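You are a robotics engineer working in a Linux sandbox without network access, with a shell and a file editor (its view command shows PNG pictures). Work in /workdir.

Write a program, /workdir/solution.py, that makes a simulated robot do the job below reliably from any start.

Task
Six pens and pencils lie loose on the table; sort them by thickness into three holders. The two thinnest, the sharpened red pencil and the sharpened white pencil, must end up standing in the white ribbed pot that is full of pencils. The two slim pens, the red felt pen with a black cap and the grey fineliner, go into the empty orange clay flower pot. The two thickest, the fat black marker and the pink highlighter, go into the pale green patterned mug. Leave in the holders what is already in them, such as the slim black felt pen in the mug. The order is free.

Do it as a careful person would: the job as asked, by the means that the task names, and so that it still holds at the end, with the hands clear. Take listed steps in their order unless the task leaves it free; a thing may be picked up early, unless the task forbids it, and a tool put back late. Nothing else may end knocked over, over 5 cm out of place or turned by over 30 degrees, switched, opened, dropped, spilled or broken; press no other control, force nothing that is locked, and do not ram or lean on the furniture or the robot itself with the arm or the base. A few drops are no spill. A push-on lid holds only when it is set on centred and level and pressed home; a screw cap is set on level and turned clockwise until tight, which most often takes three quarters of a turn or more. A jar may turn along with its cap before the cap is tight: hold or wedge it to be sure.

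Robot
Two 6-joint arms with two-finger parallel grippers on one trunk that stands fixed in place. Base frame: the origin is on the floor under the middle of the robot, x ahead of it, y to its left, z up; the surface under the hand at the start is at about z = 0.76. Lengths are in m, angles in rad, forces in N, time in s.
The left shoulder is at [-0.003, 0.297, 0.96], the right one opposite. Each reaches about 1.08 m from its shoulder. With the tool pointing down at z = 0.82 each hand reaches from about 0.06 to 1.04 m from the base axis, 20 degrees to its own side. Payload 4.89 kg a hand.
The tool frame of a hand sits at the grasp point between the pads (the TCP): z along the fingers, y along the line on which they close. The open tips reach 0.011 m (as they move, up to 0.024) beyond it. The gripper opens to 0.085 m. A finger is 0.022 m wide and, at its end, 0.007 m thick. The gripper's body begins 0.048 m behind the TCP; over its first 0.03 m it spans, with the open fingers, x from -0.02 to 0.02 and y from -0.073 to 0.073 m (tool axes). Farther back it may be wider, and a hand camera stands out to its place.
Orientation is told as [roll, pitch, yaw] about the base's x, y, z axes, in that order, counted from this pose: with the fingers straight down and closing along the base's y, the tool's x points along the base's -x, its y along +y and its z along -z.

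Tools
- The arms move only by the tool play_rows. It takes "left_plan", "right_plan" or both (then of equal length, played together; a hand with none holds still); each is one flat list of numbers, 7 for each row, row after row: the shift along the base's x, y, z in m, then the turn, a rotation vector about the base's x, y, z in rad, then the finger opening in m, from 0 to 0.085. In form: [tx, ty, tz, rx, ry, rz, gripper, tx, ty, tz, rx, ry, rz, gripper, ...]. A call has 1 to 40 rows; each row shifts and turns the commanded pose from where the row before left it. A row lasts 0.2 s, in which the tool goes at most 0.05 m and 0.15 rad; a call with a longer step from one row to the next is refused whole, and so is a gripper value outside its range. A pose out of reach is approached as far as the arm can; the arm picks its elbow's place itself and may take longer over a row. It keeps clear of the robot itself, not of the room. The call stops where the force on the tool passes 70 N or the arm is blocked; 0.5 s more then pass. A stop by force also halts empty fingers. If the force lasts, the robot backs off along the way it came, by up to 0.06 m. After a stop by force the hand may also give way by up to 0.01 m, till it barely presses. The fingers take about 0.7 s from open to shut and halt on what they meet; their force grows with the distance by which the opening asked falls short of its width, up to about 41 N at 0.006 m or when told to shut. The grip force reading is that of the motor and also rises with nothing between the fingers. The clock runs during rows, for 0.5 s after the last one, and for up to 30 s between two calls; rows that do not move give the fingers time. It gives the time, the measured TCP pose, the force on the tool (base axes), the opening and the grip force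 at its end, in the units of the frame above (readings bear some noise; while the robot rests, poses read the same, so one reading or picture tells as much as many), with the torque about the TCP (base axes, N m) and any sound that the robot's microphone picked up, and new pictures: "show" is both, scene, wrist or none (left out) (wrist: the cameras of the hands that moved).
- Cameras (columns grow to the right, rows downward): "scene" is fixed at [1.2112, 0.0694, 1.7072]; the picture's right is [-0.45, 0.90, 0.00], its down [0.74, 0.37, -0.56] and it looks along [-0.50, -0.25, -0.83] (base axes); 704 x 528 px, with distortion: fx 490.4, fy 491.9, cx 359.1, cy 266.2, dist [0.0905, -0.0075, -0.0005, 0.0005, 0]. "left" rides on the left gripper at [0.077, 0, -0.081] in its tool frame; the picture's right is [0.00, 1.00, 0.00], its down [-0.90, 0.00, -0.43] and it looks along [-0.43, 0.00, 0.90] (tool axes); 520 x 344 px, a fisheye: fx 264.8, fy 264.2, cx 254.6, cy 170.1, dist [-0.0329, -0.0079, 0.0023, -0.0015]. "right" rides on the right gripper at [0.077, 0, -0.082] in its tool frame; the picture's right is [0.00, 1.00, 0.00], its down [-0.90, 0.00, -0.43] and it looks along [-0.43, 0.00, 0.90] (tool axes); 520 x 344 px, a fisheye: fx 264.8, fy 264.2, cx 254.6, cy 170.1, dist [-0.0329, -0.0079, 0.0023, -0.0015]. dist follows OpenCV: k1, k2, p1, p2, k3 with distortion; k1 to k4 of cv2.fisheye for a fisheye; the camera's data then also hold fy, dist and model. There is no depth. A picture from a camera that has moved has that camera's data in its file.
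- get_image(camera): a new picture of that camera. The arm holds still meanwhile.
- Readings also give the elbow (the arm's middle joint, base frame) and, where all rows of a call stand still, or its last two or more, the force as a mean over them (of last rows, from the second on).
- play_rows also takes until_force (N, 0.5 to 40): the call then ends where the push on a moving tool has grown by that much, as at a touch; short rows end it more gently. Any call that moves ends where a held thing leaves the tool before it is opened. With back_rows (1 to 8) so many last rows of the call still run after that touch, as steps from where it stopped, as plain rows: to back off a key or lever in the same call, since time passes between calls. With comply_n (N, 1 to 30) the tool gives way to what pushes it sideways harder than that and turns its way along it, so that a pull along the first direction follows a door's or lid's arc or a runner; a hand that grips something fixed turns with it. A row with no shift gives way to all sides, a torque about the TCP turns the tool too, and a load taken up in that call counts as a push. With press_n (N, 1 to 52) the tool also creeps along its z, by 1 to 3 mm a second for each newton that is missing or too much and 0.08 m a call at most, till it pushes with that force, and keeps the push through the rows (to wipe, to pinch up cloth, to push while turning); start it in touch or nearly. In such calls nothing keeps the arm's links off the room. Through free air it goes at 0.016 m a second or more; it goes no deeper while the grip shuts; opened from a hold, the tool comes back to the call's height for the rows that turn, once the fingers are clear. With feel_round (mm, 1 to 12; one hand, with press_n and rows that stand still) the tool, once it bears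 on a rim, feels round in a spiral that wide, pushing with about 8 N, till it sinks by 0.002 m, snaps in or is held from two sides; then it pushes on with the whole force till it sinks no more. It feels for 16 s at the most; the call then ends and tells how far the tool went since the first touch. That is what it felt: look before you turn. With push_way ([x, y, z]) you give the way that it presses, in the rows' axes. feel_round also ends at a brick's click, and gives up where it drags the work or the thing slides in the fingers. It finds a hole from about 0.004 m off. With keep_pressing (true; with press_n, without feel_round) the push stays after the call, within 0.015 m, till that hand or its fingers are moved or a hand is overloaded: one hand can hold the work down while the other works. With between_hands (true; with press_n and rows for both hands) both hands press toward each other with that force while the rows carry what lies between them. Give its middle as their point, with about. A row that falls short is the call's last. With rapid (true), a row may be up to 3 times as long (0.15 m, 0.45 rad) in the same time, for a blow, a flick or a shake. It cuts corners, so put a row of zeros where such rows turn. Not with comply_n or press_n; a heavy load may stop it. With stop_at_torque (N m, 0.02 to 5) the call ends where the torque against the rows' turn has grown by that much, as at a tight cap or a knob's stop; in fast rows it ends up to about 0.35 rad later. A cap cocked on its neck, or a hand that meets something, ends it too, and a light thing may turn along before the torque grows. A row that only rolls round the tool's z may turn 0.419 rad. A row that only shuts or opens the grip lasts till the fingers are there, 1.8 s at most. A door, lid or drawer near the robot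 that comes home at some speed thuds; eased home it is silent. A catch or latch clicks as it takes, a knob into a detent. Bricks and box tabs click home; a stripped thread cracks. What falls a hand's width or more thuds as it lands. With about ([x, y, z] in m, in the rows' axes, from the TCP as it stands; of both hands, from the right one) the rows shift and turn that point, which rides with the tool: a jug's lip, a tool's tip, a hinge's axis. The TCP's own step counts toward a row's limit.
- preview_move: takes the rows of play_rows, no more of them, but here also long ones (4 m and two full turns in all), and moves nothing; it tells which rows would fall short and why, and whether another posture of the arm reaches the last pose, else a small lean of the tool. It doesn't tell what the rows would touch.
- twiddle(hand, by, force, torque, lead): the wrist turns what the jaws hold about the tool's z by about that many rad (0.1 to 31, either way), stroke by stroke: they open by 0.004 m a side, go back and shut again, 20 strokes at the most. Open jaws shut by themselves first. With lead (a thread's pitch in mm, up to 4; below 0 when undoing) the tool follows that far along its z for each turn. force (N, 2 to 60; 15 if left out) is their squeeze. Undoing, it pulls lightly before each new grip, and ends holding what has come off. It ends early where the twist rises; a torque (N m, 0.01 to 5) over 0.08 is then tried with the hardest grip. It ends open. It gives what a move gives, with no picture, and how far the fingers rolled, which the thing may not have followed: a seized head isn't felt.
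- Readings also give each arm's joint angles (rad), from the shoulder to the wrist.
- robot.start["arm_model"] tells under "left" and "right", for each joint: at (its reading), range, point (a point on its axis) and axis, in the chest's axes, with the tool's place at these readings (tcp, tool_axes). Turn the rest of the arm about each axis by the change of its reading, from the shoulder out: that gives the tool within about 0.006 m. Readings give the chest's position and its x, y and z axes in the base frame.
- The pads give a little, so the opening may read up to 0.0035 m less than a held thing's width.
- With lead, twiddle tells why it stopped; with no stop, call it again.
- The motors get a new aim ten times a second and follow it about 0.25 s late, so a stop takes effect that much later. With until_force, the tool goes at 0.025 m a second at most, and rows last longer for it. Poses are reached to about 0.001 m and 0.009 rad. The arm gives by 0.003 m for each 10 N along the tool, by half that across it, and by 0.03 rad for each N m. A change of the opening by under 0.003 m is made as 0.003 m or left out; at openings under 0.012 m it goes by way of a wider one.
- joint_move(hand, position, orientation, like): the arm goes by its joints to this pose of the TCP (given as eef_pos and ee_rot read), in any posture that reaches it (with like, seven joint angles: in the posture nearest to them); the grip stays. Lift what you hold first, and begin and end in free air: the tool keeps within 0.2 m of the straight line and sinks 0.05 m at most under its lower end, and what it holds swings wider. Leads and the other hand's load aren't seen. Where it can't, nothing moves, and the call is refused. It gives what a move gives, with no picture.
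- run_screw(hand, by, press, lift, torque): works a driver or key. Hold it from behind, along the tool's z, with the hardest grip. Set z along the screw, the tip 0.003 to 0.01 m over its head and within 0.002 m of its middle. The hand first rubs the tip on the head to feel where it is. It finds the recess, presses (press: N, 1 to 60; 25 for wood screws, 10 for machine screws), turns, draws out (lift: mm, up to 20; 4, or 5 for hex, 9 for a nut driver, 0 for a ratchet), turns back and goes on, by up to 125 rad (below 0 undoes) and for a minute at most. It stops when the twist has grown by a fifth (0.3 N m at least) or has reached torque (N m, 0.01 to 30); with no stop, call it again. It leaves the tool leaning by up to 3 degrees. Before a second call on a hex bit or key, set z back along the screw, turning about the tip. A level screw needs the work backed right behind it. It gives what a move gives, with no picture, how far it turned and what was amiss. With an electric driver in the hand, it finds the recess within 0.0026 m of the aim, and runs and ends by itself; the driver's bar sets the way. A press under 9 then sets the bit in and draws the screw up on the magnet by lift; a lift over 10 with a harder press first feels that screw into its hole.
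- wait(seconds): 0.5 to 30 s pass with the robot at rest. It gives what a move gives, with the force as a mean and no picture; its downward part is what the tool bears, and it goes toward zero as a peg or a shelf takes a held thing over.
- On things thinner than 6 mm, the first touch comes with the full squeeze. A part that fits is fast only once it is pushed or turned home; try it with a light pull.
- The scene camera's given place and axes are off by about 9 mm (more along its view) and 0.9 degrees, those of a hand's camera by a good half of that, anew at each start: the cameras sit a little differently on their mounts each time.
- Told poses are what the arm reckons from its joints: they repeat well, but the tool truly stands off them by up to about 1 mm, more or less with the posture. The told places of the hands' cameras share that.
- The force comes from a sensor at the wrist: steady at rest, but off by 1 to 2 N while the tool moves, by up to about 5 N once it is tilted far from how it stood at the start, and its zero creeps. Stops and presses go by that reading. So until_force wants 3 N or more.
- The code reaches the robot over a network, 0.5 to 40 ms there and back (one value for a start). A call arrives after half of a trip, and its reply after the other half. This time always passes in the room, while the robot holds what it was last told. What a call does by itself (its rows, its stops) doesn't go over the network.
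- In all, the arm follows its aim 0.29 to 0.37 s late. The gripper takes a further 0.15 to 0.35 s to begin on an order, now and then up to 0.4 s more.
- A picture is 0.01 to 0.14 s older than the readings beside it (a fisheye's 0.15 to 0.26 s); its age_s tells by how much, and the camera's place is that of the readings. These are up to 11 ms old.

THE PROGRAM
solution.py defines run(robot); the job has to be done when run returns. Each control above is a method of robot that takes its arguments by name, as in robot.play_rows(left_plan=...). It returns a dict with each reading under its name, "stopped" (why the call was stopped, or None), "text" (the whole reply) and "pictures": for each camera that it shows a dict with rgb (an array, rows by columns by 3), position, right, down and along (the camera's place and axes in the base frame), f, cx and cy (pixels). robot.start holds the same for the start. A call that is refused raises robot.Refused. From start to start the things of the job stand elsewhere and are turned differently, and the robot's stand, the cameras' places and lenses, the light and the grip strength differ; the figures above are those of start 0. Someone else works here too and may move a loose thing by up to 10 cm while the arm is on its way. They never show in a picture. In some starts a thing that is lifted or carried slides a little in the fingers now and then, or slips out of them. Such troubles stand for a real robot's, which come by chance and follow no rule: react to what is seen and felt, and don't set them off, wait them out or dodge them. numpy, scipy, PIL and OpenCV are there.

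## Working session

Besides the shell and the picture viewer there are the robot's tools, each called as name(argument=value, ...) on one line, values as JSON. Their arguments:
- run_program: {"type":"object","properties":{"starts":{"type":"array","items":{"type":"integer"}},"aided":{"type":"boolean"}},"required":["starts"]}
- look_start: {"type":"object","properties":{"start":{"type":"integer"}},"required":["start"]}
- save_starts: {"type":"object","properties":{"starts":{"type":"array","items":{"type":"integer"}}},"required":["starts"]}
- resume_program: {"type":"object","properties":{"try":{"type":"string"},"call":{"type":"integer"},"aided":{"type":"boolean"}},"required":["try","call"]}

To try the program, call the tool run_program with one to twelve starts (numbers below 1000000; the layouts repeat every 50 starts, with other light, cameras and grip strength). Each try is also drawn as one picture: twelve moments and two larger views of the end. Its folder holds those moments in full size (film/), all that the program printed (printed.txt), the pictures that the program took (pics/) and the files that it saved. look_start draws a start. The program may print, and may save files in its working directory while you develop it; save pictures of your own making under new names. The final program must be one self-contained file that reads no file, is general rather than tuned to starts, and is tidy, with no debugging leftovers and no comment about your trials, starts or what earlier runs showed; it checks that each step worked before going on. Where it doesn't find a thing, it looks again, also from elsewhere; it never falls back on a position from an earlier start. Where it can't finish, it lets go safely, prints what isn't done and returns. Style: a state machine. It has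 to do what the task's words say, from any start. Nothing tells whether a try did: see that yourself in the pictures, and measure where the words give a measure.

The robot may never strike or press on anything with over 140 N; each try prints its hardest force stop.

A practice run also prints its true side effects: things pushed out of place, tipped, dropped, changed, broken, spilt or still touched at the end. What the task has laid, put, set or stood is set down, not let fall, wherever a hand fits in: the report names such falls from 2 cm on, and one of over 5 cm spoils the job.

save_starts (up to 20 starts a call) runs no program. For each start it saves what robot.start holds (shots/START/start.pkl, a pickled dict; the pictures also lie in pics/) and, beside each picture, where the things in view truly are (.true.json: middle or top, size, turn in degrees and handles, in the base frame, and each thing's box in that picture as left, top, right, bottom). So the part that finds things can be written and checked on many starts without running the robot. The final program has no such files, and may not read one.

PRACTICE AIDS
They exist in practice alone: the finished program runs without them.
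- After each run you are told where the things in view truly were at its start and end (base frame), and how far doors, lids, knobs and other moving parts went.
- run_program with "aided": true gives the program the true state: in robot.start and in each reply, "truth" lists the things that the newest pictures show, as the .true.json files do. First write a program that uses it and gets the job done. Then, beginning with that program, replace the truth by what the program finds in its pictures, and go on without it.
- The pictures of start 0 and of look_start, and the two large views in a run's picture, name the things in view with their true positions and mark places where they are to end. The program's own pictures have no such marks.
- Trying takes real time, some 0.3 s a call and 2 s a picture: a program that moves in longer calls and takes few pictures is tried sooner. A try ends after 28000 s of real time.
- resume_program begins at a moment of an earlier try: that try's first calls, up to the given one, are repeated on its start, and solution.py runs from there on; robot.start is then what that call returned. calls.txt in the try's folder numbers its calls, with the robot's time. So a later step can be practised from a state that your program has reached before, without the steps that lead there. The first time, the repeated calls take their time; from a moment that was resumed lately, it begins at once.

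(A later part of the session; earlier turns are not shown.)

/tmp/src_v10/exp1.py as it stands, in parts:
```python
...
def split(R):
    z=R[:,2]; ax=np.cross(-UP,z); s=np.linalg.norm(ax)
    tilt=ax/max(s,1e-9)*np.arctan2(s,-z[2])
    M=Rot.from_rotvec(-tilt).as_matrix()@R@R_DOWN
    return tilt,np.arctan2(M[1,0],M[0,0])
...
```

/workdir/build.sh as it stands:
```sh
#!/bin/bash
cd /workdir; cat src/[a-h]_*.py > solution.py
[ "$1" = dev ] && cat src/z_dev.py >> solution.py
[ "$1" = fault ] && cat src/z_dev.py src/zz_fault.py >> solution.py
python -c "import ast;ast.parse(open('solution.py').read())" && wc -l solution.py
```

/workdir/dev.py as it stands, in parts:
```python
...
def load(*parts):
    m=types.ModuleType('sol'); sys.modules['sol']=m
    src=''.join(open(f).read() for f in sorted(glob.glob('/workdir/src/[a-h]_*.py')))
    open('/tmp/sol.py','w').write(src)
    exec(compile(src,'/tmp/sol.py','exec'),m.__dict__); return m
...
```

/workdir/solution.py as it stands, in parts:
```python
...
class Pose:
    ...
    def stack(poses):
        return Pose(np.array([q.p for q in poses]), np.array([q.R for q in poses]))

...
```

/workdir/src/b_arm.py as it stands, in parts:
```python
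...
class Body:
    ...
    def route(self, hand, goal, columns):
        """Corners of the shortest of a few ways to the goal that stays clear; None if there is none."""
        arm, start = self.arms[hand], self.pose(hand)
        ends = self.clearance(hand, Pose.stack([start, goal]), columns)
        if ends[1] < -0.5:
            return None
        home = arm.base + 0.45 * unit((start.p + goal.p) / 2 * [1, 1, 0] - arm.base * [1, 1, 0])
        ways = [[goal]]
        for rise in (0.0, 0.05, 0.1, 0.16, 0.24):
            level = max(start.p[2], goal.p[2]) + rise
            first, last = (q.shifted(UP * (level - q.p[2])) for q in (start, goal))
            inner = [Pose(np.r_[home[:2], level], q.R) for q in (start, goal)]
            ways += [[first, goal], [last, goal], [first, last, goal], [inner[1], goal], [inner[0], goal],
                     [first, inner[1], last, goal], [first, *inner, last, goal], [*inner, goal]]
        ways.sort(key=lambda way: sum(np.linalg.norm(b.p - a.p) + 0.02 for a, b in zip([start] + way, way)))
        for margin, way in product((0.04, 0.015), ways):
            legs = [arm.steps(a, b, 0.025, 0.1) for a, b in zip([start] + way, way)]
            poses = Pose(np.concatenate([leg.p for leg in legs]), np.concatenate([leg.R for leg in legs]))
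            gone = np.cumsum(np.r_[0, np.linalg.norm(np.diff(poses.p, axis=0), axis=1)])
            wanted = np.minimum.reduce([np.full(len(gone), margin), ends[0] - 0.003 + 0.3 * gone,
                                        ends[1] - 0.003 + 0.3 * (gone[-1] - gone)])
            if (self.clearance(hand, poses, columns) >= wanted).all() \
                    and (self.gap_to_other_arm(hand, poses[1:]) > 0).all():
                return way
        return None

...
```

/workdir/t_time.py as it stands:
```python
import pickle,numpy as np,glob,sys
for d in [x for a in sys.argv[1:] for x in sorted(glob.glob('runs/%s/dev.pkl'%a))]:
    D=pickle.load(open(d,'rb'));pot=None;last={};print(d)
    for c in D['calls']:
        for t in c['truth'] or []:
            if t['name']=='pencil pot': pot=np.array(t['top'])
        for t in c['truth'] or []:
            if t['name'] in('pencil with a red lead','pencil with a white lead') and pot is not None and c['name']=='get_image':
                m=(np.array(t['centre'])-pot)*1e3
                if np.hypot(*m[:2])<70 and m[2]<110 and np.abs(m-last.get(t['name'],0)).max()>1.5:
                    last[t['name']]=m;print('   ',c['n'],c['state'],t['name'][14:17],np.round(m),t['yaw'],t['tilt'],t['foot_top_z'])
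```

```bash
cd /workdir; python3 t_time.py '028*'; python3 - <<'E'
import pickle,glob
for d in sorted(glob.glob('runs/028*/dev.pkl')):
    D=pickle.load(open(d,'rb'))['calls']
    for a,c in zip(D,D[1:]):
        if c['state']=='settle': print(d[5:19],a['reading']['left_eef_pos'],a['reading']['left_contact_force'],'->',c['reading']['left_eef_pos'],c['reading']['left_contact_force'],str(c['stopped'])[:20])
E
```

```text
runs/028_start17006/dev.pkl
    158 lower whi [14. 37. 65.] 64.0 100 [0.766, 0.898]
    163 confirm whi [15. 41. 64.] 67.0 103 [0.766, 0.897]
    190 lower red [ 4. 43. 87.] 86.0 100 [0.767, 0.942]
runs/028_start31022/dev.pkl
    160 lower whi [14. 34. 65.] 67.0 99 [0.766, 0.898]
    165 confirm whi [14. 40. 64.] 73.0 105 [0.766, 0.895]
    192 lower red [ 2. 44. 87.] 85.0 104 [0.767, 0.94]
    197 confirm red [ 5. 48. 81.] 89.0 113 [0.765, 0.93]
runs/028_start42024/dev.pkl
    160 lower whi [13. 36. 65.] 66.0 100 [0.766, 0.898]
    165 confirm whi [14. 41. 64.] 70.0 104 [0.766, 0.896]
    193 lower red [ 3. 43. 87.] 87.0 101 [0.767, 0.941]
runs/028_start645029/dev.pkl
    160 lower whi [15. 36. 65.] 66.0 100 [0.766, 0.898]
    165 confirm whi [15. 41. 64.] 72.0 104 [0.766, 0.896]
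    193 lower red [ 5. 43. 87.] 87.0 100 [0.766, 0.941]
028_start17006 [0.8969, 0.3081, 0.9096] [2.7, 1.4, 3.0] -> [0.8978, 0.3146, 0.9097] [2.6, 0.8, 2.0] None
028_start31022 [0.8963, 0.364, 0.9105] [3.8, -3.0, 2.6] -> [0.8961, 0.369, 0.9106] [3.7, -3.0, 1.8] None
028_start42024 [0.8516, 0.4074, 0.9177] [-2.1, 1.1, 0.0] -> [0.8527, 0.4146, 0.9172] [-2.2, 0.6, -0.5] None
028_start64502 [0.8981, 0.3579, 0.9158] [2.3, 0.1, 4.0] -> [0.8979, 0.3644, 0.9152] [2.0, 0.2, 3.0] None
```

```bash
cd /workdir; sed -i 's/\* \[1, 1, 0\]/* LEVEL/g' src/b_arm.py src/d_things.py; ./build.sh; diff /tmp/final_clean.py solution.py; awk 'length>120' solution.py | wc -l; python3 -m pyflakes solution.py 2>&1 | head -3; ls runs | sed 's/.*start//' | sort -un | grep -c '^7[0-9]\{5\}$'; ls runs | sed 's/.*start//' | sort -un | grep '^7[0-9]\{5\}$'; cp solution.py /tmp/final_clean2.py
```

```text
1620 solution.py
18a19
> LEVEL = np.array([1.0, 1.0, 0.0])
194a196
> TOUCH = 3.0                 # the growth in force that counts as a touch
263c265
<         home = arm.base + 0.45 * unit((start.p + goal.p) / 2 * [1, 1, 0] - arm.base * [1, 1, 0])
---
>         home = arm.base + 0.45 * unit((start.p + goal.p) / 2 * LEVEL - arm.base * LEVEL)
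317c319
<         touched = not self.play(hand, rows, until_force=3.0)
---
>         touched = not self.play(hand, rows, until_force=TOUCH)
319a322,325
>     def creep(self, hand, way):
>         """Goes slowly through the poses, as far as the tool meets nothing."""
>         self.play(hand, self.rows(hand, [self.pose(hand)] + way, 0.0015), until_force=TOUCH)
> 
604a611,615
>     @property
>     def top_heavy(self):
>         """Whether its middle is above the rim when it stands in its holder."""
>         return FLOOR_HEIGHT + self.length / 2 > self.holder.rim
> 
641c652
<         away = unit(on_table(places) * [1, 1, 0] - view.origin * [1, 1, 0])
---
>         away = unit(on_table(places) * LEVEL - view.origin * LEVEL)
1028a1040,1046
> def leeway(pen, feet, ups):
>     """For lines in a pen's holder: where they pass the rim, and the pen's gaps to the wall at the floor and there."""
>     holder = pen.holder
>     at_rim = feet + ups * (holder.rim - FLOOR_HEIGHT) / ups[..., 2:]
>     return at_rim, *(holder.room(p[..., 2]) - np.hypot(p[..., 0], p[..., 1]) - pen.radius for p in (feet, at_rim))
> 
> 
1033,1034c1051
<     at_rim = feet + ups * (holder.rim - FLOOR_HEIGHT) / ups[:, 2:]
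<     foot_gap, rim_gap = (holder.room(p[:, 2]) - np.hypot(p[:, 0], p[:, 1]) - pen.radius for p in (feet, at_rim))
---
>     at_rim, foot_gap, rim_gap = leeway(pen, feet, ups)
1041c1058,1059
<     # Let go, a pen tips over until it meets the rim; if it meets it sidelong, it slides on along it.
---
>     # Let go, a pen tips over until it meets the rim. If it meets it sidelong, it slides on along it,
>     # and the farther the more of it sticks out.
1045c1063
<     cost += 10 * topple + 2.5 * (sidelong / holder.inner) ** 2
---
>     cost += 10 * topple + 2 * (sidelong / holder.inner * pen.length / holder.rim) ** 2
1204,1206c1222,1224
<     survey -> choose -> plan -> approach -> pinch -> sight -> carry -> aim -> lower -> release -> confirm -> choose
<     A step that fails leads to recover or put_back, and from there to a new try. When no pen is left
<     to try, a last survey leads to finish.
---
>     survey -> choose -> plan -> approach -> pinch -> sight -> carry -> aim -> lower (-> settle) -> release
>     -> confirm -> choose. A step that fails leads to recover or put_back, and from there to a new try.
>     When no pen is left to try, a last survey leads to finish.
1469a1488,1489
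>         if not touched:
>             touched, short = self.body.feel(self.hand, self.grasp, -UP, 0.007)
1528c1548
<             return self.release
---
>             return self.settle if self.pen.top_heavy else self.release
1531a1552,1560
> 
>     def settle(self):
>         """Moves a top-heavy pen over to the rim: if it tipped against it, its foot would be kicked away."""
>         berth, here = self.berth, self.body.pose(self.hand)
>         at_rim, *gaps = leeway(self.pen, berth.foot - on_table(self.stands[self.pen.holder]), berth.up)
>         there = here.shifted(unit(at_rim * LEVEL) * (min(gaps) - 0.002))
>         self.body.creep(self.hand, [here.shifted(0.003 * UP), there.shifted(0.003 * UP), there])
>         self.berth = replace(berth, foot=berth.foot + (self.body.pose(self.hand).p - here.p) * LEVEL)
>         return self.release
0
python3.13: No module named pyflakes
1
746030
```

run_program(starts=[700045,710040,720001,730013,740027])

```text
start 700045: the program ran to its end; ended at 382 s after 223 calls; force stops 0; side effects: none; picture: runs/029_start700045/film.png
truly, at the start (base frame, m): pencil with a red lead middle [0.421, 0.267, 0.764], turned -58.0 degrees; pencil pot top [0.849, 0.388, 0.767], turned -90.0 degrees; round wooden stand middle [0.885, 0.147, 0.787], turned -90.0 degrees; pencil with a white lead middle [0.682, 0.403, 0.763], turned 102.0 degrees; marker middle [0.414, -0.1, 0.767], turned -90.0 degrees; mug with a seedling pattern middle [0.74, -0.072, 0.809], turned -108.0 degrees; highlighter middle [0.394, -0.23, 0.768], turned -90.0 degrees; felt pen middle [0.405, 0.15, 0.765], turned -90.0 degrees; new clay pot middle [0.785, -0.317, 0.81], turned -75.0 degrees; fineliner middle [0.335, 0.03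, 0.764], turned -90.0 degrees; front left viola flower middle [0.829, 0.152, 0.978], turned -90.0 degrees; lowest front viola flower middle [0.818, 0.131, 0.958], turned -90.0 degrees; felt pen cap middle [0.357, 0.15, 0.765], turned -90.0 degrees; felt pen cap middle [0.767, -0.026, 0.861], turned 127.0 degrees; high middle viola flower middle [0.862, 0.13, 1.011], turned -90.0 degrees; mount board card middle [0.515, -0.21, 0.761], turned -87.0 degrees
truly, at the end (base frame, m): pencil with a red lead middle [0.854, 0.436, 0.847], turned 87.0 degrees; pencil pot top [0.849, 0.388, 0.767], turned -90.0 degrees; round wooden stand middle [0.885, 0.147, 0.787], turned -90.0 degrees; pencil with a white lead middle [0.863, 0.429, 0.831], turned 68.0 degrees; marker middle [0.748, -0.081, 0.841], turned -177.0 degrees; mug with a seedling pattern middle [0.74, -0.072, 0.809], turned -108.0 degrees; felt pen middle [0.794, -0.348, 0.831], turned -166.0 degrees; new clay pot middle [0.785, -0.317, 0.81], turned -75.0 degrees; fineliner middle [0.761, -0.304, 0.828], turned 61.0 degrees; rubber mallet middle [0.32, -0.441, 0.779], turned -90.0 degrees; rubber stamp middle [0.5, -0.5, 0.799], turned -90.0 degrees; claw hammer middle [0.351, 0.875, 0.773], turned -90.0 degrees; shavings tray middle [0.55, -0.77, 0.79], turned -90.0 degrees; ink pad middle [0.505, -0.407, 0.766], turned 0.0 degrees; sharpener crank middle [0.55, -0.849, 0.818], turned to 0.0 degrees (shut 0.0, open 360.0); twig plant label middle [0.612, 0.698, 0.766], turned -158.0 degrees
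truly, parts that move: ink pad lid turns from 0 (shut) to 180 (open) degrees: 180 at the start, 180 to 180 on the way, 180 at the end; front right nail slides from 0 (shut) to 20 (open) mm: 0 at the start, 0 to 0 on the way, 0 at the end; front left nail slides from 0 (shut) to 20 (open) mm: 0 at the start, 0 to 0 on the way, 0 at the end; sharpener crank turns from 0 (shut) to 360 (open) degrees: 0 at the start, 0 to 0 on the way, 0 at the end

start 710040: the program ran to its end; ended at 394 s after 221 calls; force stops 0; side effects: none; picture: runs/029_start710040/film.png
truly, at the start (base frame, m): pencil with a red lead middle [0.7, 0.345, 0.764], turned 68.0 degrees; pencil pot top [0.849, 0.238, 0.767], turned -90.0 degrees; round wooden stand middle [0.885, -0.003, 0.787], turned -90.0 degrees; pencil with a white lead middle [0.3, 0.156, 0.763], turned -86.0 degrees; marker middle [0.414, -0.25, 0.767], turned -90.0 degrees; mug with a seedling pattern middle [0.761, -0.229, 0.809], turned -64.0 degrees; highlighter middle [0.394, -0.38, 0.768], turned -90.0 degrees; felt pen middle [0.405, 0.0, 0.765], turned -90.0 degrees; new clay pot middle [0.773, -0.495, 0.81], turned 148.0 degrees; fineliner middle [0.335, -0.12, 0.764], turned -90.0 degrees; ink pad lid middle [0.505, -0.483, 0.762], turned to 180.0 degrees (shut 0.0, open 180.0); ink pad middle [0.505, -0.557, 0.766], turned 0.0 degrees; mount board card middle [0.515, -0.36, 0.761], turned -87.0 degrees; front left viola flower middle [0.829, 0.001, 0.978], turned -90.0 degrees; felt pen cap middle [0.748, -0.177, 0.861], turned 172.0 degrees; lowest front viola flower middle [0.818, -0.019, 0.958], turned -90.0 degrees
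truly, at the end (base frame, m): pencil with a red lead middle [0.872, 0.28, 0.854], turned 67.0 degrees; pencil pot top [0.849, 0.238, 0.767], turned -90.0 degrees; round wooden stand middle [0.885, -0.003, 0.787], turned -90.0 degrees; pencil with a white lead middle [0.859, 0.279, 0.83], turned 70.0 degrees; marker middle [0.73, -0.232, 0.844], turned 119.0 degrees; mug with a seedling pattern middle [0.761, -0.229, 0.809], turned -64.0 degrees; highlighter middle [0.76, -0.193, 0.824], turned 1.0 degrees; felt pen middle [0.746, -0.478, 0.831], turned 46.0 degrees; new clay pot middle [0.773, -0.495, 0.81], turned 148.0 degrees; fineliner middle [0.747, -0.513, 0.83], turned 121.0 degrees; rubber mallet middle [0.32, -0.591, 0.779], turned -90.0 degrees; claw hammer middle [0.351, 0.725, 0.773], turned -90.0 degrees; rubber stamp middle [0.5, -0.65, 0.799], turned -90.0 degrees; ink pad middle [0.505, -0.557, 0.766], turned 0.0 degrees; ink pad lid middle [0.505, -0.483, 0.762], turned to 180.0 degrees (shut 0.0, open 180.0); twig plant label middle [0.612, 0.547, 0.766], turned -158.0 degrees
truly, parts that move: ink pad lid turns from 0 (shut) to 180 (open) degrees: 180 at the start, 180 to 180 on the way, 180 at the end; front right nail slides from 0 (shut) to 20 (open) mm: 0 at the start, 0 to 0 on the way, 0 at the end; front left nail slides from 0 (shut) to 20 (open) mm: 0 at the start, 0 to 0 on the way, 0 at the end

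start 720001: the program ran to its end; ended at 378 s after 221 calls; force stops 0; side effects: none; picture: runs/029_start720001/film.png
truly, at the start (base frame, m): pencil with a red lead middle [0.698, 0.395, 0.764], turned 7.0 degrees; pencil pot top [0.899, 0.288, 0.767], turned -90.0 degrees; round wooden stand middle [0.935, 0.047, 0.787], turned -90.0 degrees; pencil with a white lead middle [0.492, 0.369, 0.763], turned 37.0 degrees; marker middle [0.464, -0.2, 0.767], turned -90.0 degrees; mug with a seedling pattern middle [0.917, -0.224, 0.809], turned -94.0 degrees; highlighter middle [0.444, -0.33, 0.768], turned -90.0 degrees; felt pen middle [0.455, 0.05, 0.765], turned -90.0 degrees; new clay pot middle [0.74, -0.532, 0.81], turned -54.0 degrees; fineliner middle [0.385, -0.07, 0.764], turned -90.0 degrees; pencil with a black lead middle [0.862, 0.268, 0.834], turned 9.0 degrees; pencil with a dark grey lead middle [0.864, 0.277, 0.825], turned 13.0 degrees; pencil with a sky blue lead middle [0.87, 0.324, 0.843], turned 131.0 degrees; pencil with a violet lead middle [0.877, 0.328, 0.842], turned 112.0 degrees; hb graphite pencil middle [0.875, 0.25, 0.839], turned -130.0 degrees; nine-b graphite pencil middle [0.867, 0.287, 0.825], turned -166.0 degrees
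truly, at the end (base frame, m): pencil with a red lead middle [0.901, 0.329, 0.854], turned -89.0 degrees; pencil pot top [0.899, 0.288, 0.767], turned -90.0 degrees; round wooden stand middle [0.935, 0.047, 0.787], turned -90.0 degrees; pencil with a white lead middle [0.913, 0.329, 0.83], turned 78.0 degrees; marker middle [0.943, -0.222, 0.844], turned -105.0 degrees; mug with a seedling pattern middle [0.917, -0.224, 0.809], turned -94.0 degrees; highlighter middle [0.904, -0.201, 0.81], turned -25.0 degrees; felt pen middle [0.736, -0.563, 0.831], turned 179.0 degrees; new clay pot middle [0.74, -0.532, 0.81], turned -54.0 degrees; fineliner middle [0.708, -0.527, 0.83], turned 105.0 degrees; rubber mallet middle [0.37, -0.541, 0.779], turned -90.0 degrees; claw hammer middle [0.401, 0.775, 0.773], turned -90.0 degrees; rubber stamp middle [0.55, -0.6, 0.799], turned -90.0 degrees; ink pad middle [0.555, -0.507, 0.766], turned 0.0 degrees; ink pad lid middle [0.555, -0.433, 0.762], turned to 180.0 degrees (shut 0.0, open 180.0)
truly, parts that move: ink pad lid turns from 0 (shut) to 180 (open) degrees: 180 at the start, 180 to 180 on the way, 180 at the end; front left nail slides from 0 (shut) to 20 (open) mm: 0 at the start, 0 to 0 on the way, 0 at the end; kitchen scale tare button slides from 0 (shut) to 2 (open) mm: -0 at the start, -0 to -0 on the way, -0 at the end

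start 730013: the program ran to its end; ended at 403 s after 224 calls; force stops 0; side effects: none; picture: runs/029_start730013/film.png
truly, at the start (base frame, m): pencil with a red lead middle [0.611, 0.272, 0.764], turned 26.0 degrees; pencil pot top [0.849, 0.338, 0.767], turned -90.0 degrees; round wooden stand middle [0.885, 0.097, 0.787], turned -90.0 degrees; pencil with a white lead middle [0.539, 0.455, 0.763], turned -143.0 degrees; marker middle [0.414, -0.15, 0.767], turned -90.0 degrees; mug with a seedling pattern middle [0.799, -0.113, 0.809], turned -131.0 degrees; highlighter middle [0.394, -0.28, 0.768], turned -90.0 degrees; felt pen middle [0.405, 0.1, 0.765], turned -90.0 degrees; new clay pot middle [0.701, -0.471, 0.81], turned -116.0 degrees; fineliner middle [0.335, -0.02, 0.764], turned -90.0 degrees; pencil with a sky blue lead middle [0.82, 0.374, 0.843], turned 131.0 degrees; pencil with a black lead middle [0.812, 0.318, 0.834], turned 9.0 degrees; pencil with a violet lead middle [0.827, 0.378, 0.842], turned 112.0 degrees; pencil with a dark grey lead middle [0.814, 0.327, 0.825], turned 13.0 degrees; pencil with a light blue lead middle [0.822, 0.357, 0.827], turned 167.0 degrees; hb graphite pencil middle [0.825, 0.3, 0.839], turned -130.0 degrees
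truly, at the end (base frame, m): pencil with a red lead middle [0.853, 0.386, 0.845], turned -87.0 degrees; pencil pot top [0.849, 0.338, 0.767], turned -90.0 degrees; round wooden stand middle [0.885, 0.097, 0.787], turned -90.0 degrees; pencil with a white lead middle [0.862, 0.379, 0.831], turned 90.0 degrees; marker middle [0.825, -0.126, 0.844], turned 16.0 degrees; mug with a seedling pattern middle [0.799, -0.114, 0.809], turned -130.0 degrees; highlighter middle [0.791, -0.112, 0.825], turned 120.0 degrees; felt pen middle [0.714, -0.499, 0.831], turned -151.0 degrees; new clay pot middle [0.701, -0.471, 0.81], turned -116.0 degrees; fineliner middle [0.672, -0.456, 0.83], turned 43.0 degrees; rubber mallet middle [0.32, -0.491, 0.779], turned -90.0 degrees; rubber stamp middle [0.5, -0.55, 0.799], turned -90.0 degrees; claw hammer middle [0.351, 0.825, 0.773], turned -90.0 degrees; ink pad middle [0.505, -0.457, 0.766], turned 0.0 degrees; ink pad lid middle [0.505, -0.383, 0.762], turned to 180.0 degrees (shut 0.0, open 180.0); twig plant label middle [0.613, 0.647, 0.766], turned -158.0 degrees
truly, parts that move: ink pad lid turns from 0 (shut) to 180 (open) degrees: 180 at the start, 180 to 180 on the way, 180 at the end; front left nail slides from 0 (shut) to 20 (open) mm: 0 at the start, 0 to 0 on the way, 0 at the end; kitchen scale tare button slides from 0 (shut) to 2 (open) mm: -0 at the start, -0 to -0 on the way, -0 at the end

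start 740027: the program ran to its end; ended at 405 s after 222 calls; force stops 0; side effects: none; picture: runs/029_start740027/film.png
truly, at the start (base frame, m): pencil with a red lead middle [0.61, 0.323, 0.764], turned -83.0 degrees; pencil pot top [0.899, 0.338, 0.767], turned -90.0 degrees; round wooden stand middle [0.935, 0.097, 0.787], turned -90.0 degrees; pencil with a white lead middle [0.376, 0.243, 0.763], turned -152.0 degrees; marker middle [0.464, -0.15, 0.767], turned -90.0 degrees; mug with a seedling pattern middle [0.791, -0.122, 0.809], turned 168.0 degrees; highlighter middle [0.444, -0.28, 0.768], turned -90.0 degrees; felt pen middle [0.455, 0.1, 0.765], turned -90.0 degrees; new clay pot middle [0.747, -0.364, 0.81], turned 13.0 degrees; fineliner middle [0.385, -0.02, 0.764], turned -90.0 degrees; mount board card middle [0.565, -0.26, 0.761], turned -87.0 degrees; felt pen cap middle [0.839, -0.145, 0.861], turned 43.0 degrees; front left viola flower middle [0.879, 0.101, 0.978], turned -90.0 degrees; ink pad lid middle [0.555, -0.383, 0.762], turned to 180.0 degrees (shut 0.0, open 180.0); pencil with a black lead middle [0.862, 0.318, 0.834], turned 9.0 degrees; lowest front viola flower middle [0.868, 0.081, 0.958], turned -90.0 degrees
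truly, at the end (base frame, m): pencil with a red lead middle [0.904, 0.386, 0.848], turned 89.0 degrees; pencil pot top [0.899, 0.338, 0.767], turned -90.0 degrees; round wooden stand middle [0.935, 0.097, 0.787], turned -90.0 degrees; pencil with a white lead middle [0.917, 0.378, 0.832], turned 76.0 degrees; marker middle [0.795, -0.099, 0.844], turned 31.0 degrees; mug with a seedling pattern middle [0.791, -0.122, 0.809], turned 168.0 degrees; highlighter middle [0.795, -0.124, 0.808], turned 73.0 degrees; felt pen middle [0.718, -0.374, 0.83], turned 119.0 degrees; new clay pot middle [0.747, -0.364, 0.81], turned 13.0 degrees; fineliner middle [0.732, -0.337, 0.83], turned 29.0 degrees; rubber mallet middle [0.37, -0.491, 0.779], turned -90.0 degrees; claw hammer middle [0.401, 0.825, 0.773], turned -90.0 degrees; rubber stamp middle [0.55, -0.55, 0.799], turned -90.0 degrees; ink pad middle [0.555, -0.457, 0.766], turned 0.0 degrees
truly, parts that move: ink pad lid turns from 0 (shut) to 180 (open) degrees: 180 at the start, 180 to 180 on the way, 180 at the end
```

run_program(starts=[750036,760047,770009,780020,790038])

```text
start 750036: the program ran to its end; ended at 378 s after 223 calls; force stops 0; side effects: none; picture: runs/030_start750036/film.png
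truly, at the start (base frame, m): pencil with a red lead middle [0.467, 0.374, 0.764], turned 85.0 degrees; pencil pot top [0.849, 0.338, 0.767], turned -90.0 degrees; round wooden stand middle [0.885, 0.097, 0.787], turned -90.0 degrees; pencil with a white lead middle [0.44, 0.205, 0.763], turned 94.0 degrees; marker middle [0.414, -0.15, 0.767], turned -90.0 degrees; mug with a seedling pattern middle [0.851, -0.114, 0.809], turned 6.0 degrees; highlighter middle [0.394, -0.28, 0.768], turned -90.0 degrees; felt pen middle [0.405, 0.1, 0.765], turned -90.0 degrees; new clay pot middle [0.864, -0.365, 0.81], turned -59.0 degrees; fineliner middle [0.335, -0.02, 0.764], turned -90.0 degrees; front left viola flower middle [0.829, 0.101, 0.978], turned -90.0 degrees; lowest front viola flower middle [0.818, 0.081, 0.958], turned -90.0 degrees; high middle viola flower middle [0.862, 0.08, 1.011], turned -90.0 degrees; right-hand viola flower middle [0.849, 0.042, 0.99], turned -90.0 degrees; mount board card middle [0.515, -0.26, 0.761], turned -87.0 degrees; felt pen cap middle [0.799, -0.108, 0.861], turned -119.0 degrees
truly, at the end (base frame, m): pencil with a red lead middle [0.854, 0.382, 0.853], turned 80.0 degrees; pencil pot top [0.849, 0.338, 0.767], turned -90.0 degrees; round wooden stand middle [0.885, 0.097, 0.787], turned -90.0 degrees; pencil with a white lead middle [0.86, 0.38, 0.831], turned 82.0 degrees; marker middle [0.817, -0.111, 0.844], turned -90.0 degrees; mug with a seedling pattern middle [0.851, -0.114, 0.809], turned 6.0 degrees; highlighter middle [0.858, -0.121, 0.827], turned -105.0 degrees; felt pen middle [0.851, -0.393, 0.831], turned 166.0 degrees; new clay pot middle [0.864, -0.365, 0.81], turned -59.0 degrees; fineliner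 middle [0.843, -0.347, 0.829], turned 43.0 degrees; rubber mallet middle [0.32, -0.491, 0.779], turned -90.0 degrees; rubber stamp middle [0.5, -0.55, 0.799], turned -90.0 degrees; claw hammer middle [0.351, 0.825, 0.773], turned -90.0 degrees; ink pad middle [0.505, -0.457, 0.766], turned 0.0 degrees; ink pad lid middle [0.505, -0.383, 0.762], turned to 180.0 degrees (shut 0.0, open 180.0); twig plant label middle [0.613, 0.647, 0.766], turned -158.0 degrees
truly, parts that move: ink pad lid turns from 0 (shut) to 180 (open) degrees: 180 at the start, 180 to 180 on the way, 180 at the end; front left nail slides from 0 (shut) to 20 (open) mm: 0 at the start, 0 to 0 on the way, 0 at the end; front right nail slides from 0 (shut) to 20 (open) mm: 0 at the start, 0 to 0 on the way, 0 at the end; back right nail slides from 0 (shut) to 20 (open) mm: 0 at the start, 0 to 0 on the way, 0 at the end

start 760047: the program ran to its end; ended at 420 s after 223 calls; force stops 0; side effects: none; picture: runs/030_start760047/film.png
truly, at the start (base frame, m): pencil with a red lead middle [0.646, 0.311, 0.764], turned -31.0 degrees; round wooden stand middle [0.885, 0.047, 0.787], turned -90.0 degrees; pencil with a white lead middle [0.339, 0.125, 0.763], turned -162.0 degrees; marker middle [0.414, -0.2, 0.767], turned -90.0 degrees; mug with a seedling pattern middle [0.985, -0.169, 0.809], turned -110.0 degrees; highlighter middle [0.394, -0.33, 0.768], turned -90.0 degrees; felt pen middle [0.405, 0.05, 0.765], turned -90.0 degrees; new clay pot middle [0.764, -0.403, 0.81], turned -2.0 degrees; fineliner middle [0.335, -0.07, 0.764], turned -90.0 degrees; front left viola flower middle [0.829, 0.051, 0.978], turned -90.0 degrees; lowest front viola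 flower middle [0.818, 0.031, 0.958], turned -90.0 degrees; scribbled paper sheet middle [0.569, -0.034, 0.76], its own corners [[0.489, 0.066, 0.76], [0.501, -0.143, 0.76], [0.649, -0.135, 0.76], [0.637, 0.075, 0.76]], 100% lying open; pencil with a black lead middle [0.812, 0.268, 0.834], turned 9.0 degrees; felt pen cap middle [0.357, 0.05, 0.765], turned -90.0 degrees; hb graphite pencil middle [0.825, 0.25, 0.839], turned -130.0 degrees; pencil with a dark grey lead middle [0.814, 0.277, 0.825], turned 13.0 degrees
truly, at the end (base frame, m): pencil with a red lead middle [0.854, 0.336, 0.845], turned -95.0 degrees; pencil pot top [0.849, 0.288, 0.767], turned -90.0 degrees; round wooden stand middle [0.885, 0.047, 0.787], turned -90.0 degrees; pencil with a white lead middle [0.863, 0.33, 0.831], turned 70.0 degrees; mug with a seedling pattern middle [0.985, -0.169, 0.809], turned -110.0 degrees; new clay pot middle [0.764, -0.403, 0.81], turned -2.0 degrees; rubber mallet middle [0.32, -0.541, 0.779], turned -90.0 degrees; claw hammer middle [0.351, 0.775, 0.773], turned -90.0 degrees; rubber stamp middle [0.5, -0.6, 0.799], turned -90.0 degrees; ink pad middle [0.505, -0.507, 0.766], turned 0.0 degrees; ink pad lid middle [0.505, -0.433, 0.762], turned to 180.0 degrees (shut 0.0, open 180.0); twig plant label middle [0.613, 0.597, 0.766], turned -158.0 degrees; twig plant label middle [0.626, 0.673, 0.765], turned 169.0 degrees
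truly, parts that move: ink pad lid turns from 0 (shut) to 180 (open) degrees: 180 at the start, 180 to 180 on the way, 180 at the end; front left nail slides from 0 (shut) to 20 (open) mm: 0 at the start, 0 to 0 on the way, 0 at the end; back left nail slides from 0 (shut) to 20 (open) mm: 0 at the start, 0 to 0 on the way, 0 at the end

start 770009: the program ran to its end; ended at 412 s after 223 calls; force stops 0; side effects: none; picture: runs/030_start770009/film.png
truly, at the start (base frame, m): pencil with a red lead middle [0.469, 0.495, 0.764], turned -163.0 degrees; pencil pot top [0.849, 0.338, 0.767], turned -90.0 degrees; round wooden stand middle [0.885, 0.097, 0.787], turned -90.0 degrees; pencil with a white lead middle [0.327, 0.311, 0.763], turned -55.0 degrees; marker middle [0.414, -0.15, 0.767], turned -90.0 degrees; mug with a seedling pattern middle [0.887, -0.093, 0.809], turned -163.0 degrees; highlighter middle [0.394, -0.28, 0.768], turned -90.0 degrees; felt pen middle [0.405, 0.1, 0.765], turned -90.0 degrees; new clay pot middle [0.848, -0.359, 0.81], turned -103.0 degrees; fineliner middle [0.335, -0.02, 0.764], turned -90.0 degrees; front left viola flower middle [0.829, 0.102, 0.978], turned -90.0 degrees; lowest front viola flower middle [0.818, 0.081, 0.958], turned -90.0 degrees; mount board card middle [0.515, -0.26, 0.761], turned -87.0 degrees; high middle viola flower middle [0.862, 0.08, 1.011], turned -90.0 degrees; marker cap middle [0.363, -0.15, 0.768], turned -90.0 degrees; right-hand viola flower middle [0.849, 0.042, 0.99], turned -90.0 degrees
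truly, at the end (base frame, m): pencil with a red lead middle [0.853, 0.386, 0.846], turned -91.0 degrees; pencil pot top [0.849, 0.338, 0.767], turned -90.0 degrees; round wooden stand middle [0.885, 0.097, 0.787], turned -90.0 degrees; pencil with a white lead middle [0.86, 0.38, 0.831], turned 86.0 degrees; marker middle [0.914, -0.104, 0.844], turned 2.0 degrees; mug with a seedling pattern middle [0.888, -0.096, 0.809], turned -161.0 degrees; highlighter middle [0.899, -0.076, 0.811], turned -42.0 degrees; felt pen middle [0.843, -0.326, 0.831], turned 2.0 degrees; new clay pot middle [0.848, -0.359, 0.81], turned -103.0 degrees; fineliner middle [0.821, -0.375, 0.83], turned 135.0 degrees; rubber mallet middle [0.32, -0.491, 0.779], turned -90.0 degrees; rubber stamp middle [0.5, -0.55, 0.799], turned -90.0 degrees; claw hammer middle [0.351, 0.825, 0.773], turned -90.0 degrees; ink pad middle [0.505, -0.457, 0.766], turned 0.0 degrees; twig plant label middle [0.612, 0.648, 0.766], turned -158.0 degrees; ink pad lid middle [0.505, -0.383, 0.762], turned to 180.0 degrees (shut 0.0, open 180.0)
truly, parts that move: ink pad lid turns from 0 (shut) to 180 (open) degrees: 180 at the start, 180 to 180 on the way, 180 at the end; front left nail slides from 0 (shut) to 20 (open) mm: 0 at the start, 0 to 0 on the way, 0 at the end; front right nail slides from 0 (shut) to 20 (open) mm: 0 at the start, 0 to 0 on the way, 0 at the end

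start 780020: the program ran to its end; ended at 399 s after 222 calls; force stops 0; side effects: none; picture: runs/030_start780020/film.png
truly, at the start (base frame, m): pencil with a red lead middle [0.615, 0.221, 0.764], turned -147.0 degrees; pencil pot top [0.849, 0.288, 0.767], turned -90.0 degrees; round wooden stand middle [0.885, 0.047, 0.787], turned -90.0 degrees; pencil with a white lead middle [0.441, 0.121, 0.763], turned 2.0 degrees; marker middle [0.414, -0.2, 0.767], turned -90.0 degrees; mug with a seedling pattern middle [0.869, -0.165, 0.809], turned -139.0 degrees; highlighter middle [0.394, -0.33, 0.768], turned -90.0 degrees; felt pen middle [0.405, 0.05, 0.765], turned -90.0 degrees; new clay pot middle [0.739, -0.395, 0.81], turned -21.0 degrees; fineliner middle [0.335, -0.07, 0.764], turned -90.0 degrees; front left viola flower middle [0.829, 0.051, 0.978], turned -90.0 degrees; lowest front viola flower middle [0.818, 0.031, 0.958], turned -90.0 degrees; high middle viola flower middle [0.862, 0.03, 1.011], turned -90.0 degrees; right-hand viola flower middle [0.849, -0.008, 0.99], turned -90.0 degrees; scribbled paper sheet middle [0.569, -0.034, 0.76], its own corners [[0.489, 0.066, 0.76], [0.501, -0.143, 0.76], [0.649, -0.135, 0.76], [0.637, 0.075, 0.76]], 100% lying open; felt pen cap middle [0.357, 0.05, 0.765], turned -90.0 degrees
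truly, at the end (base frame, m): pencil with a red lead middle [0.849, 0.33, 0.853], turned 84.0 degrees; pencil pot top [0.849, 0.288, 0.767], turned -90.0 degrees; round wooden stand middle [0.885, 0.047, 0.787], turned -90.0 degrees; pencil with a white lead middle [0.862, 0.329, 0.831], turned 83.0 degrees; marker middle [0.899, -0.152, 0.844], turned 14.0 degrees; mug with a seedling pattern middle [0.869, -0.165, 0.809], turned -139.0 degrees; highlighter middle [0.881, -0.14, 0.809], turned -64.0 degrees; felt pen middle [0.711, -0.409, 0.83], turned 120.0 degrees; new clay pot middle [0.739, -0.395, 0.81], turned -21.0 degrees; fineliner middle [0.714, -0.376, 0.83], turned 45.0 degrees; rubber mallet middle [0.32, -0.541, 0.779], turned -90.0 degrees; claw hammer middle [0.351, 0.775, 0.773], turned -90.0 degrees; rubber stamp middle [0.5, -0.6, 0.799], turned -90.0 degrees; ink pad middle [0.505, -0.507, 0.766], turned 0.0 degrees; ink pad lid middle [0.505, -0.433, 0.762], turned to 180.0 degrees (shut 0.0, open 180.0); twig plant label middle [0.613, 0.597, 0.766], turned -158.0 degrees
truly, parts that move: ink pad lid turns from 0 (shut) to 180 (open) degrees: 180 at the start, 180 to 180 on the way, 180 at the end; front right nail slides from 0 (shut) to 20 (open) mm: 0 at the start, 0 to 0 on the way, 0 at the end

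start 790038: the program ran to its end; ended at 401 s after 221 calls; force stops 0; side effects: none; picture: runs/030_start790038/film.png
truly, at the start (base frame, m): pencil with a red lead middle [0.579, 0.357, 0.764], turned -21.0 degrees; pencil pot top [0.849, 0.288, 0.767], turned -90.0 degrees; round wooden stand middle [0.885, 0.047, 0.787], turned -90.0 degrees; pencil with a white lead middle [0.348, 0.358, 0.763], turned 148.0 degrees; marker middle [0.414, -0.2, 0.767], turned -90.0 degrees; mug with a seedling pattern middle [0.952, -0.182, 0.809], turned -100.0 degrees; highlighter middle [0.394, -0.33, 0.768], turned -90.0 degrees; felt pen middle [0.405, 0.05, 0.765], turned -90.0 degrees; new clay pot middle [0.687, -0.261, 0.81], turned -14.0 degrees; fineliner middle [0.335, -0.07, 0.764], turned -90.0 degrees; front left viola flower middle [0.829, 0.051, 0.978], turned -90.0 degrees; lowest front viola flower middle [0.818, 0.031, 0.958], turned -90.0 degrees; pencil with a black lead middle [0.812, 0.268, 0.834], turned 9.0 degrees; high middle viola flower middle [0.862, 0.03, 1.011], turned -90.0 degrees; pencil with a dark grey lead middle [0.814, 0.277, 0.825], turned 13.0 degrees; hb graphite pencil middle [0.825, 0.25, 0.839], turned -130.0 degrees
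truly, at the end (base frame, m): pencil with a red lead middle [0.853, 0.336, 0.845], turned -93.0 degrees; pencil pot top [0.849, 0.288, 0.767], turned -90.0 degrees; round wooden stand middle [0.885, 0.047, 0.787], turned -90.0 degrees; pencil with a white lead middle [0.86, 0.329, 0.83], turned -107.0 degrees; marker middle [0.971, -0.173, 0.844], turned -16.0 degrees; mug with a seedling pattern middle [0.952, -0.182, 0.809], turned -100.0 degrees; highlighter middle [0.959, -0.154, 0.827], turned -30.0 degrees; felt pen middle [0.667, -0.285, 0.831], turned 136.0 degrees; new clay pot middle [0.687, -0.261, 0.81], turned -14.0 degrees; fineliner middle [0.654, -0.253, 0.831], turned 62.0 degrees; rubber mallet middle [0.32, -0.541, 0.779], turned -90.0 degrees; claw hammer middle [0.351, 0.775, 0.773], turned -90.0 degrees; rubber stamp middle [0.5, -0.6, 0.799], turned -90.0 degrees; ink pad middle [0.505, -0.507, 0.766], turned 0.0 degrees; ink pad lid middle [0.505, -0.433, 0.762], turned to 180.0 degrees (shut 0.0, open 180.0); twig plant label middle [0.613, 0.597, 0.766], turned -158.0 degrees
truly, parts that move: ink pad lid turns from 0 (shut) to 180 (open) degrees: 180 at the start, 180 to 180 on the way, 180 at the end; front left nail slides from 0 (shut) to 20 (open) mm: 0 at the start, 0 to 0 on the way, 0 at the end
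```

```bash
cd /workdir; for d in runs/029* runs/030*; do echo "$d: $(cat $d/printed.txt | tr '\n' ';')"; done; cmp solution.py runs/030_start790038/solution.py && echo same; python3 - <<'E'
import cv2,glob,json,numpy as np
def proj(j,p):
    l=(np.array(p)-j['position'])@np.stack([j['right'],j['down'],j['along']],1)
    o=np.hypot(*l[:2]);a=np.arctan2(o,l[2]);r=a*np.polyval([*j['dist'][3::-1],1],a*a);xy=l[:2]*r/o
    return xy*[j['f'],j['fy']]+[j['cx'],j['cy']],np.linalg.norm(l)
def best(d,p,n=2):
    out=[]
    for f in sorted(glob.glob(d+'/pics/*_right.png')):
        j=json.load(open(f[:-3]+'json'));uv,dd=proj(j,p);v=np.array(j['position'])-p
        if np.hypot(*v[:2])/v[2]<0.42 and 60<uv[0]<460 and 40<uv[1]<230:
            s=int(.17*j['f']/dd);im=cv2.resize(cv2.getRectSubPix(cv2.imread(f),(s,s),tuple(map(float,uv))),(256,256),interpolation=cv2.INTER_CUBIC)
            cv2.putText(im,d[-6:]+' '+f.split('/')[-1][:3],(4,18),0,0.55,(255,0,0),2);out.append(im)
    return out[-n:]
top=best('runs/029_start700045',[.74,-.072,.84],1)+best('runs/030_start760047',[.985,-.169,.84])+best('runs/030_start760047',[.764,-.403,.84])
ends=[]
for d in sorted(glob.glob('runs/029*')+glob.glob('runs/030*')):
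    e=cv2.resize(cv2.imread(sorted(glob.glob(d+'/film/*.png'))[-1])[:,53:587],(320,240),interpolation=cv2.INTER_AREA);cv2.putText(e,d[-6:],(4,18),0,0.6,(0,0,255),2);ends.append(e)
ends+=[np.zeros_like(ends[0])]*2
cv2.imwrite('/tmp/fin.png',np.vstack([np.hstack(top)]+[np.hstack(ends[i:i+4]) for i in (0,4,8)]))
E
```

```text
runs/029_start700045: 
runs/029_start710040: 
runs/029_start720001: 
runs/029_start730013: 
runs/029_start740027: 
runs/030_start750036: 
runs/030_start760047: 
runs/030_start770009: 
runs/030_start780020: 
runs/030_start790038: 
same
```

View /tmp/fin.png

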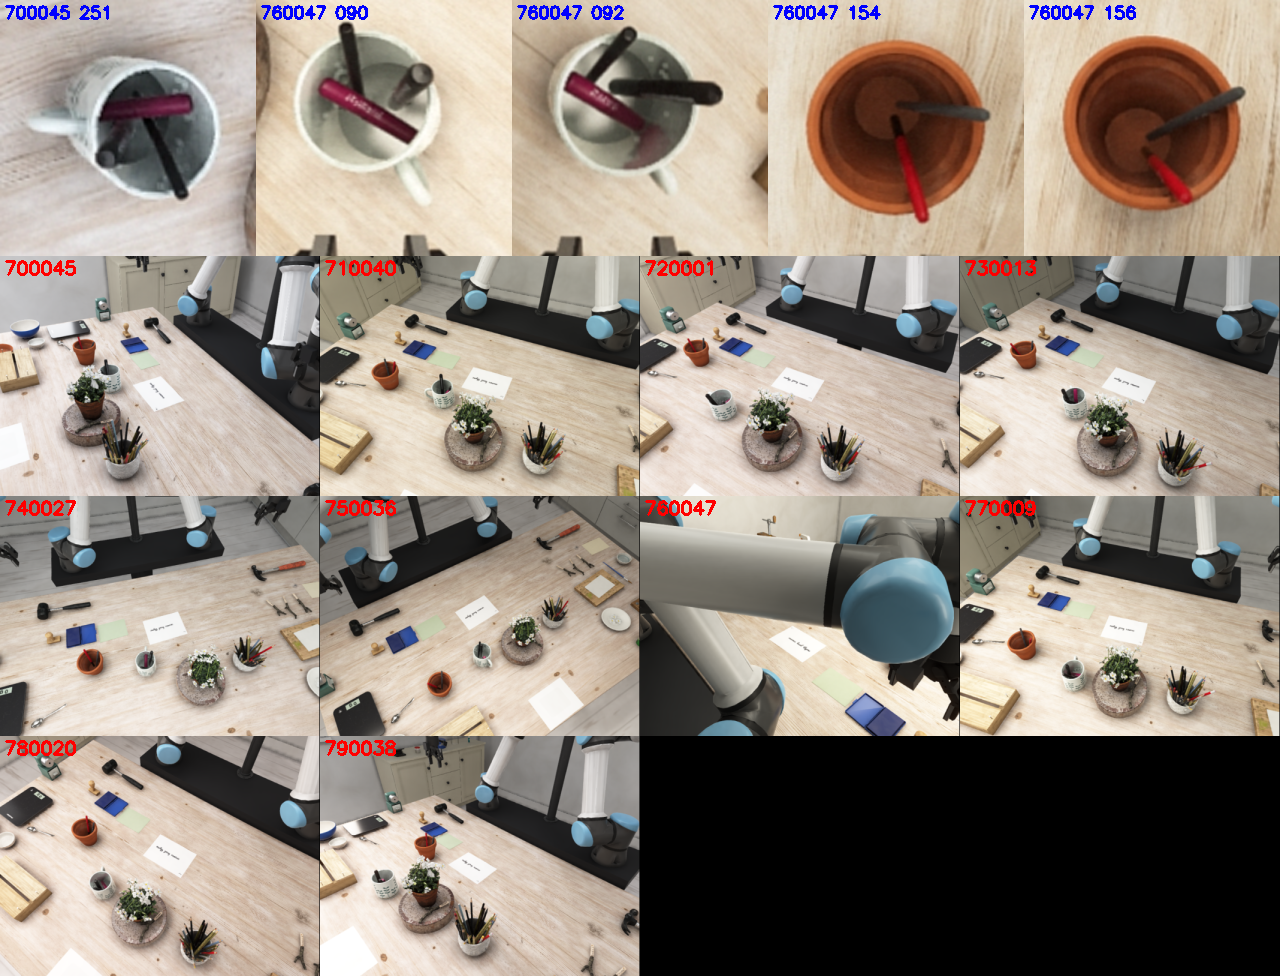

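```bash
cd /workdir; python3 - <<'E'
import cv2,glob,numpy as np
d='runs/030_start760047/pics/'
fs=sorted(glob.glob(d+'*_right.png'))[-4:-1]+sorted(glob.glob(d+'*_left.png'))[-4:-3];print(fs)
ims=[cv2.imread(f) for f in fs]
cv2.imwrite('/tmp/fin2.png',np.vstack([np.hstack(ims[:2]),np.hstack(ims[2:])]))
E
cmp solution.py /tmp/final_clean2.py && echo "clean final in place"; grep -n "open(\|pickle\|truth\|_Spy" solution.py; grep -n "print(" solution.py; tail -5 solution.py
```

```text
['runs/030_start760047/pics/251_right.png', 'runs/030_start760047/pics/253_right.png', 'runs/030_start760047/pics/255_right.png', 'runs/030_start760047/pics/241_left.png']
clean final in place
431:    def footprint(self, points):
446:        sharp = view.sees(points) & (view.footprint(points) < 2.2 * cell)
660:        share = view.sees(inside).all(0) * np.minimum(1.0, (0.002 / view.footprint(inside[0])) ** 2)
677:        step = max(0.002, 1.5 * view.footprint(middle[0, 0]))
722:    blur = view.footprint(middles.reshape(-1, 3)[0])
745:            share = visible * view.footprint(points) ** -4 * 1e-12
764:    views = sorted((v for v in views if v.sees(ends, blinds).any()), key=lambda v: v.footprint(place))[:3]
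788:                              / view.footprint(coarse) for view in views])
1249:            print(f"Not done: the {pen.name} was not seen standing in the {pen.holder.name}.")
1255:            print(f"Trouble in {state.__name__}: {trouble}")
        self.go(parking(self.hand))


def run(robot):
    Job(robot).run()
```

View /tmp/fin2.png

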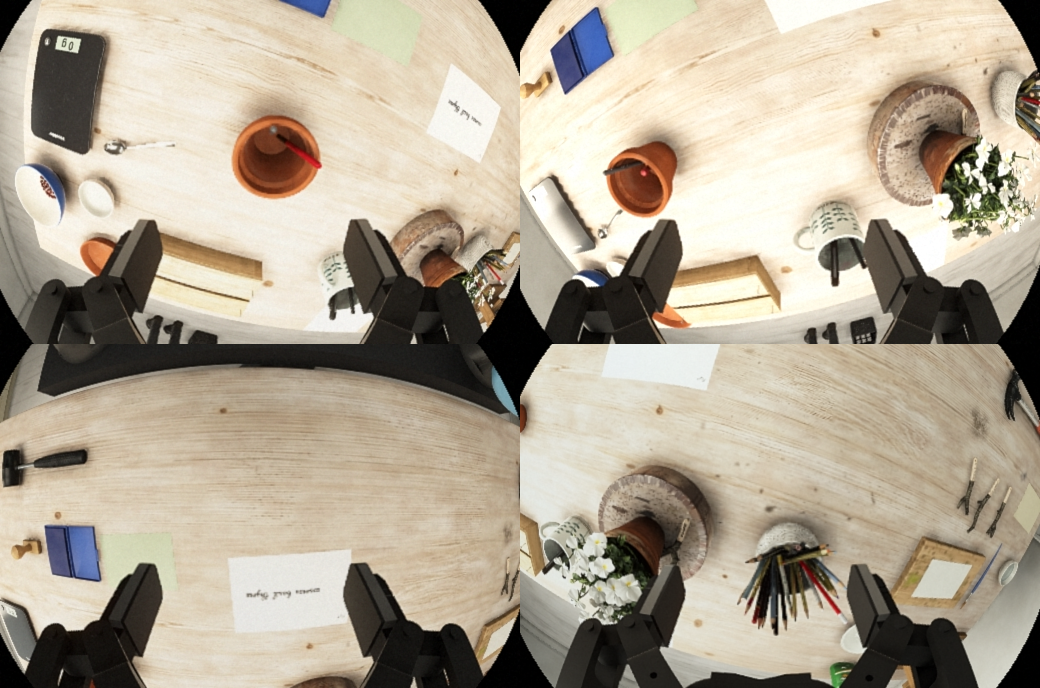

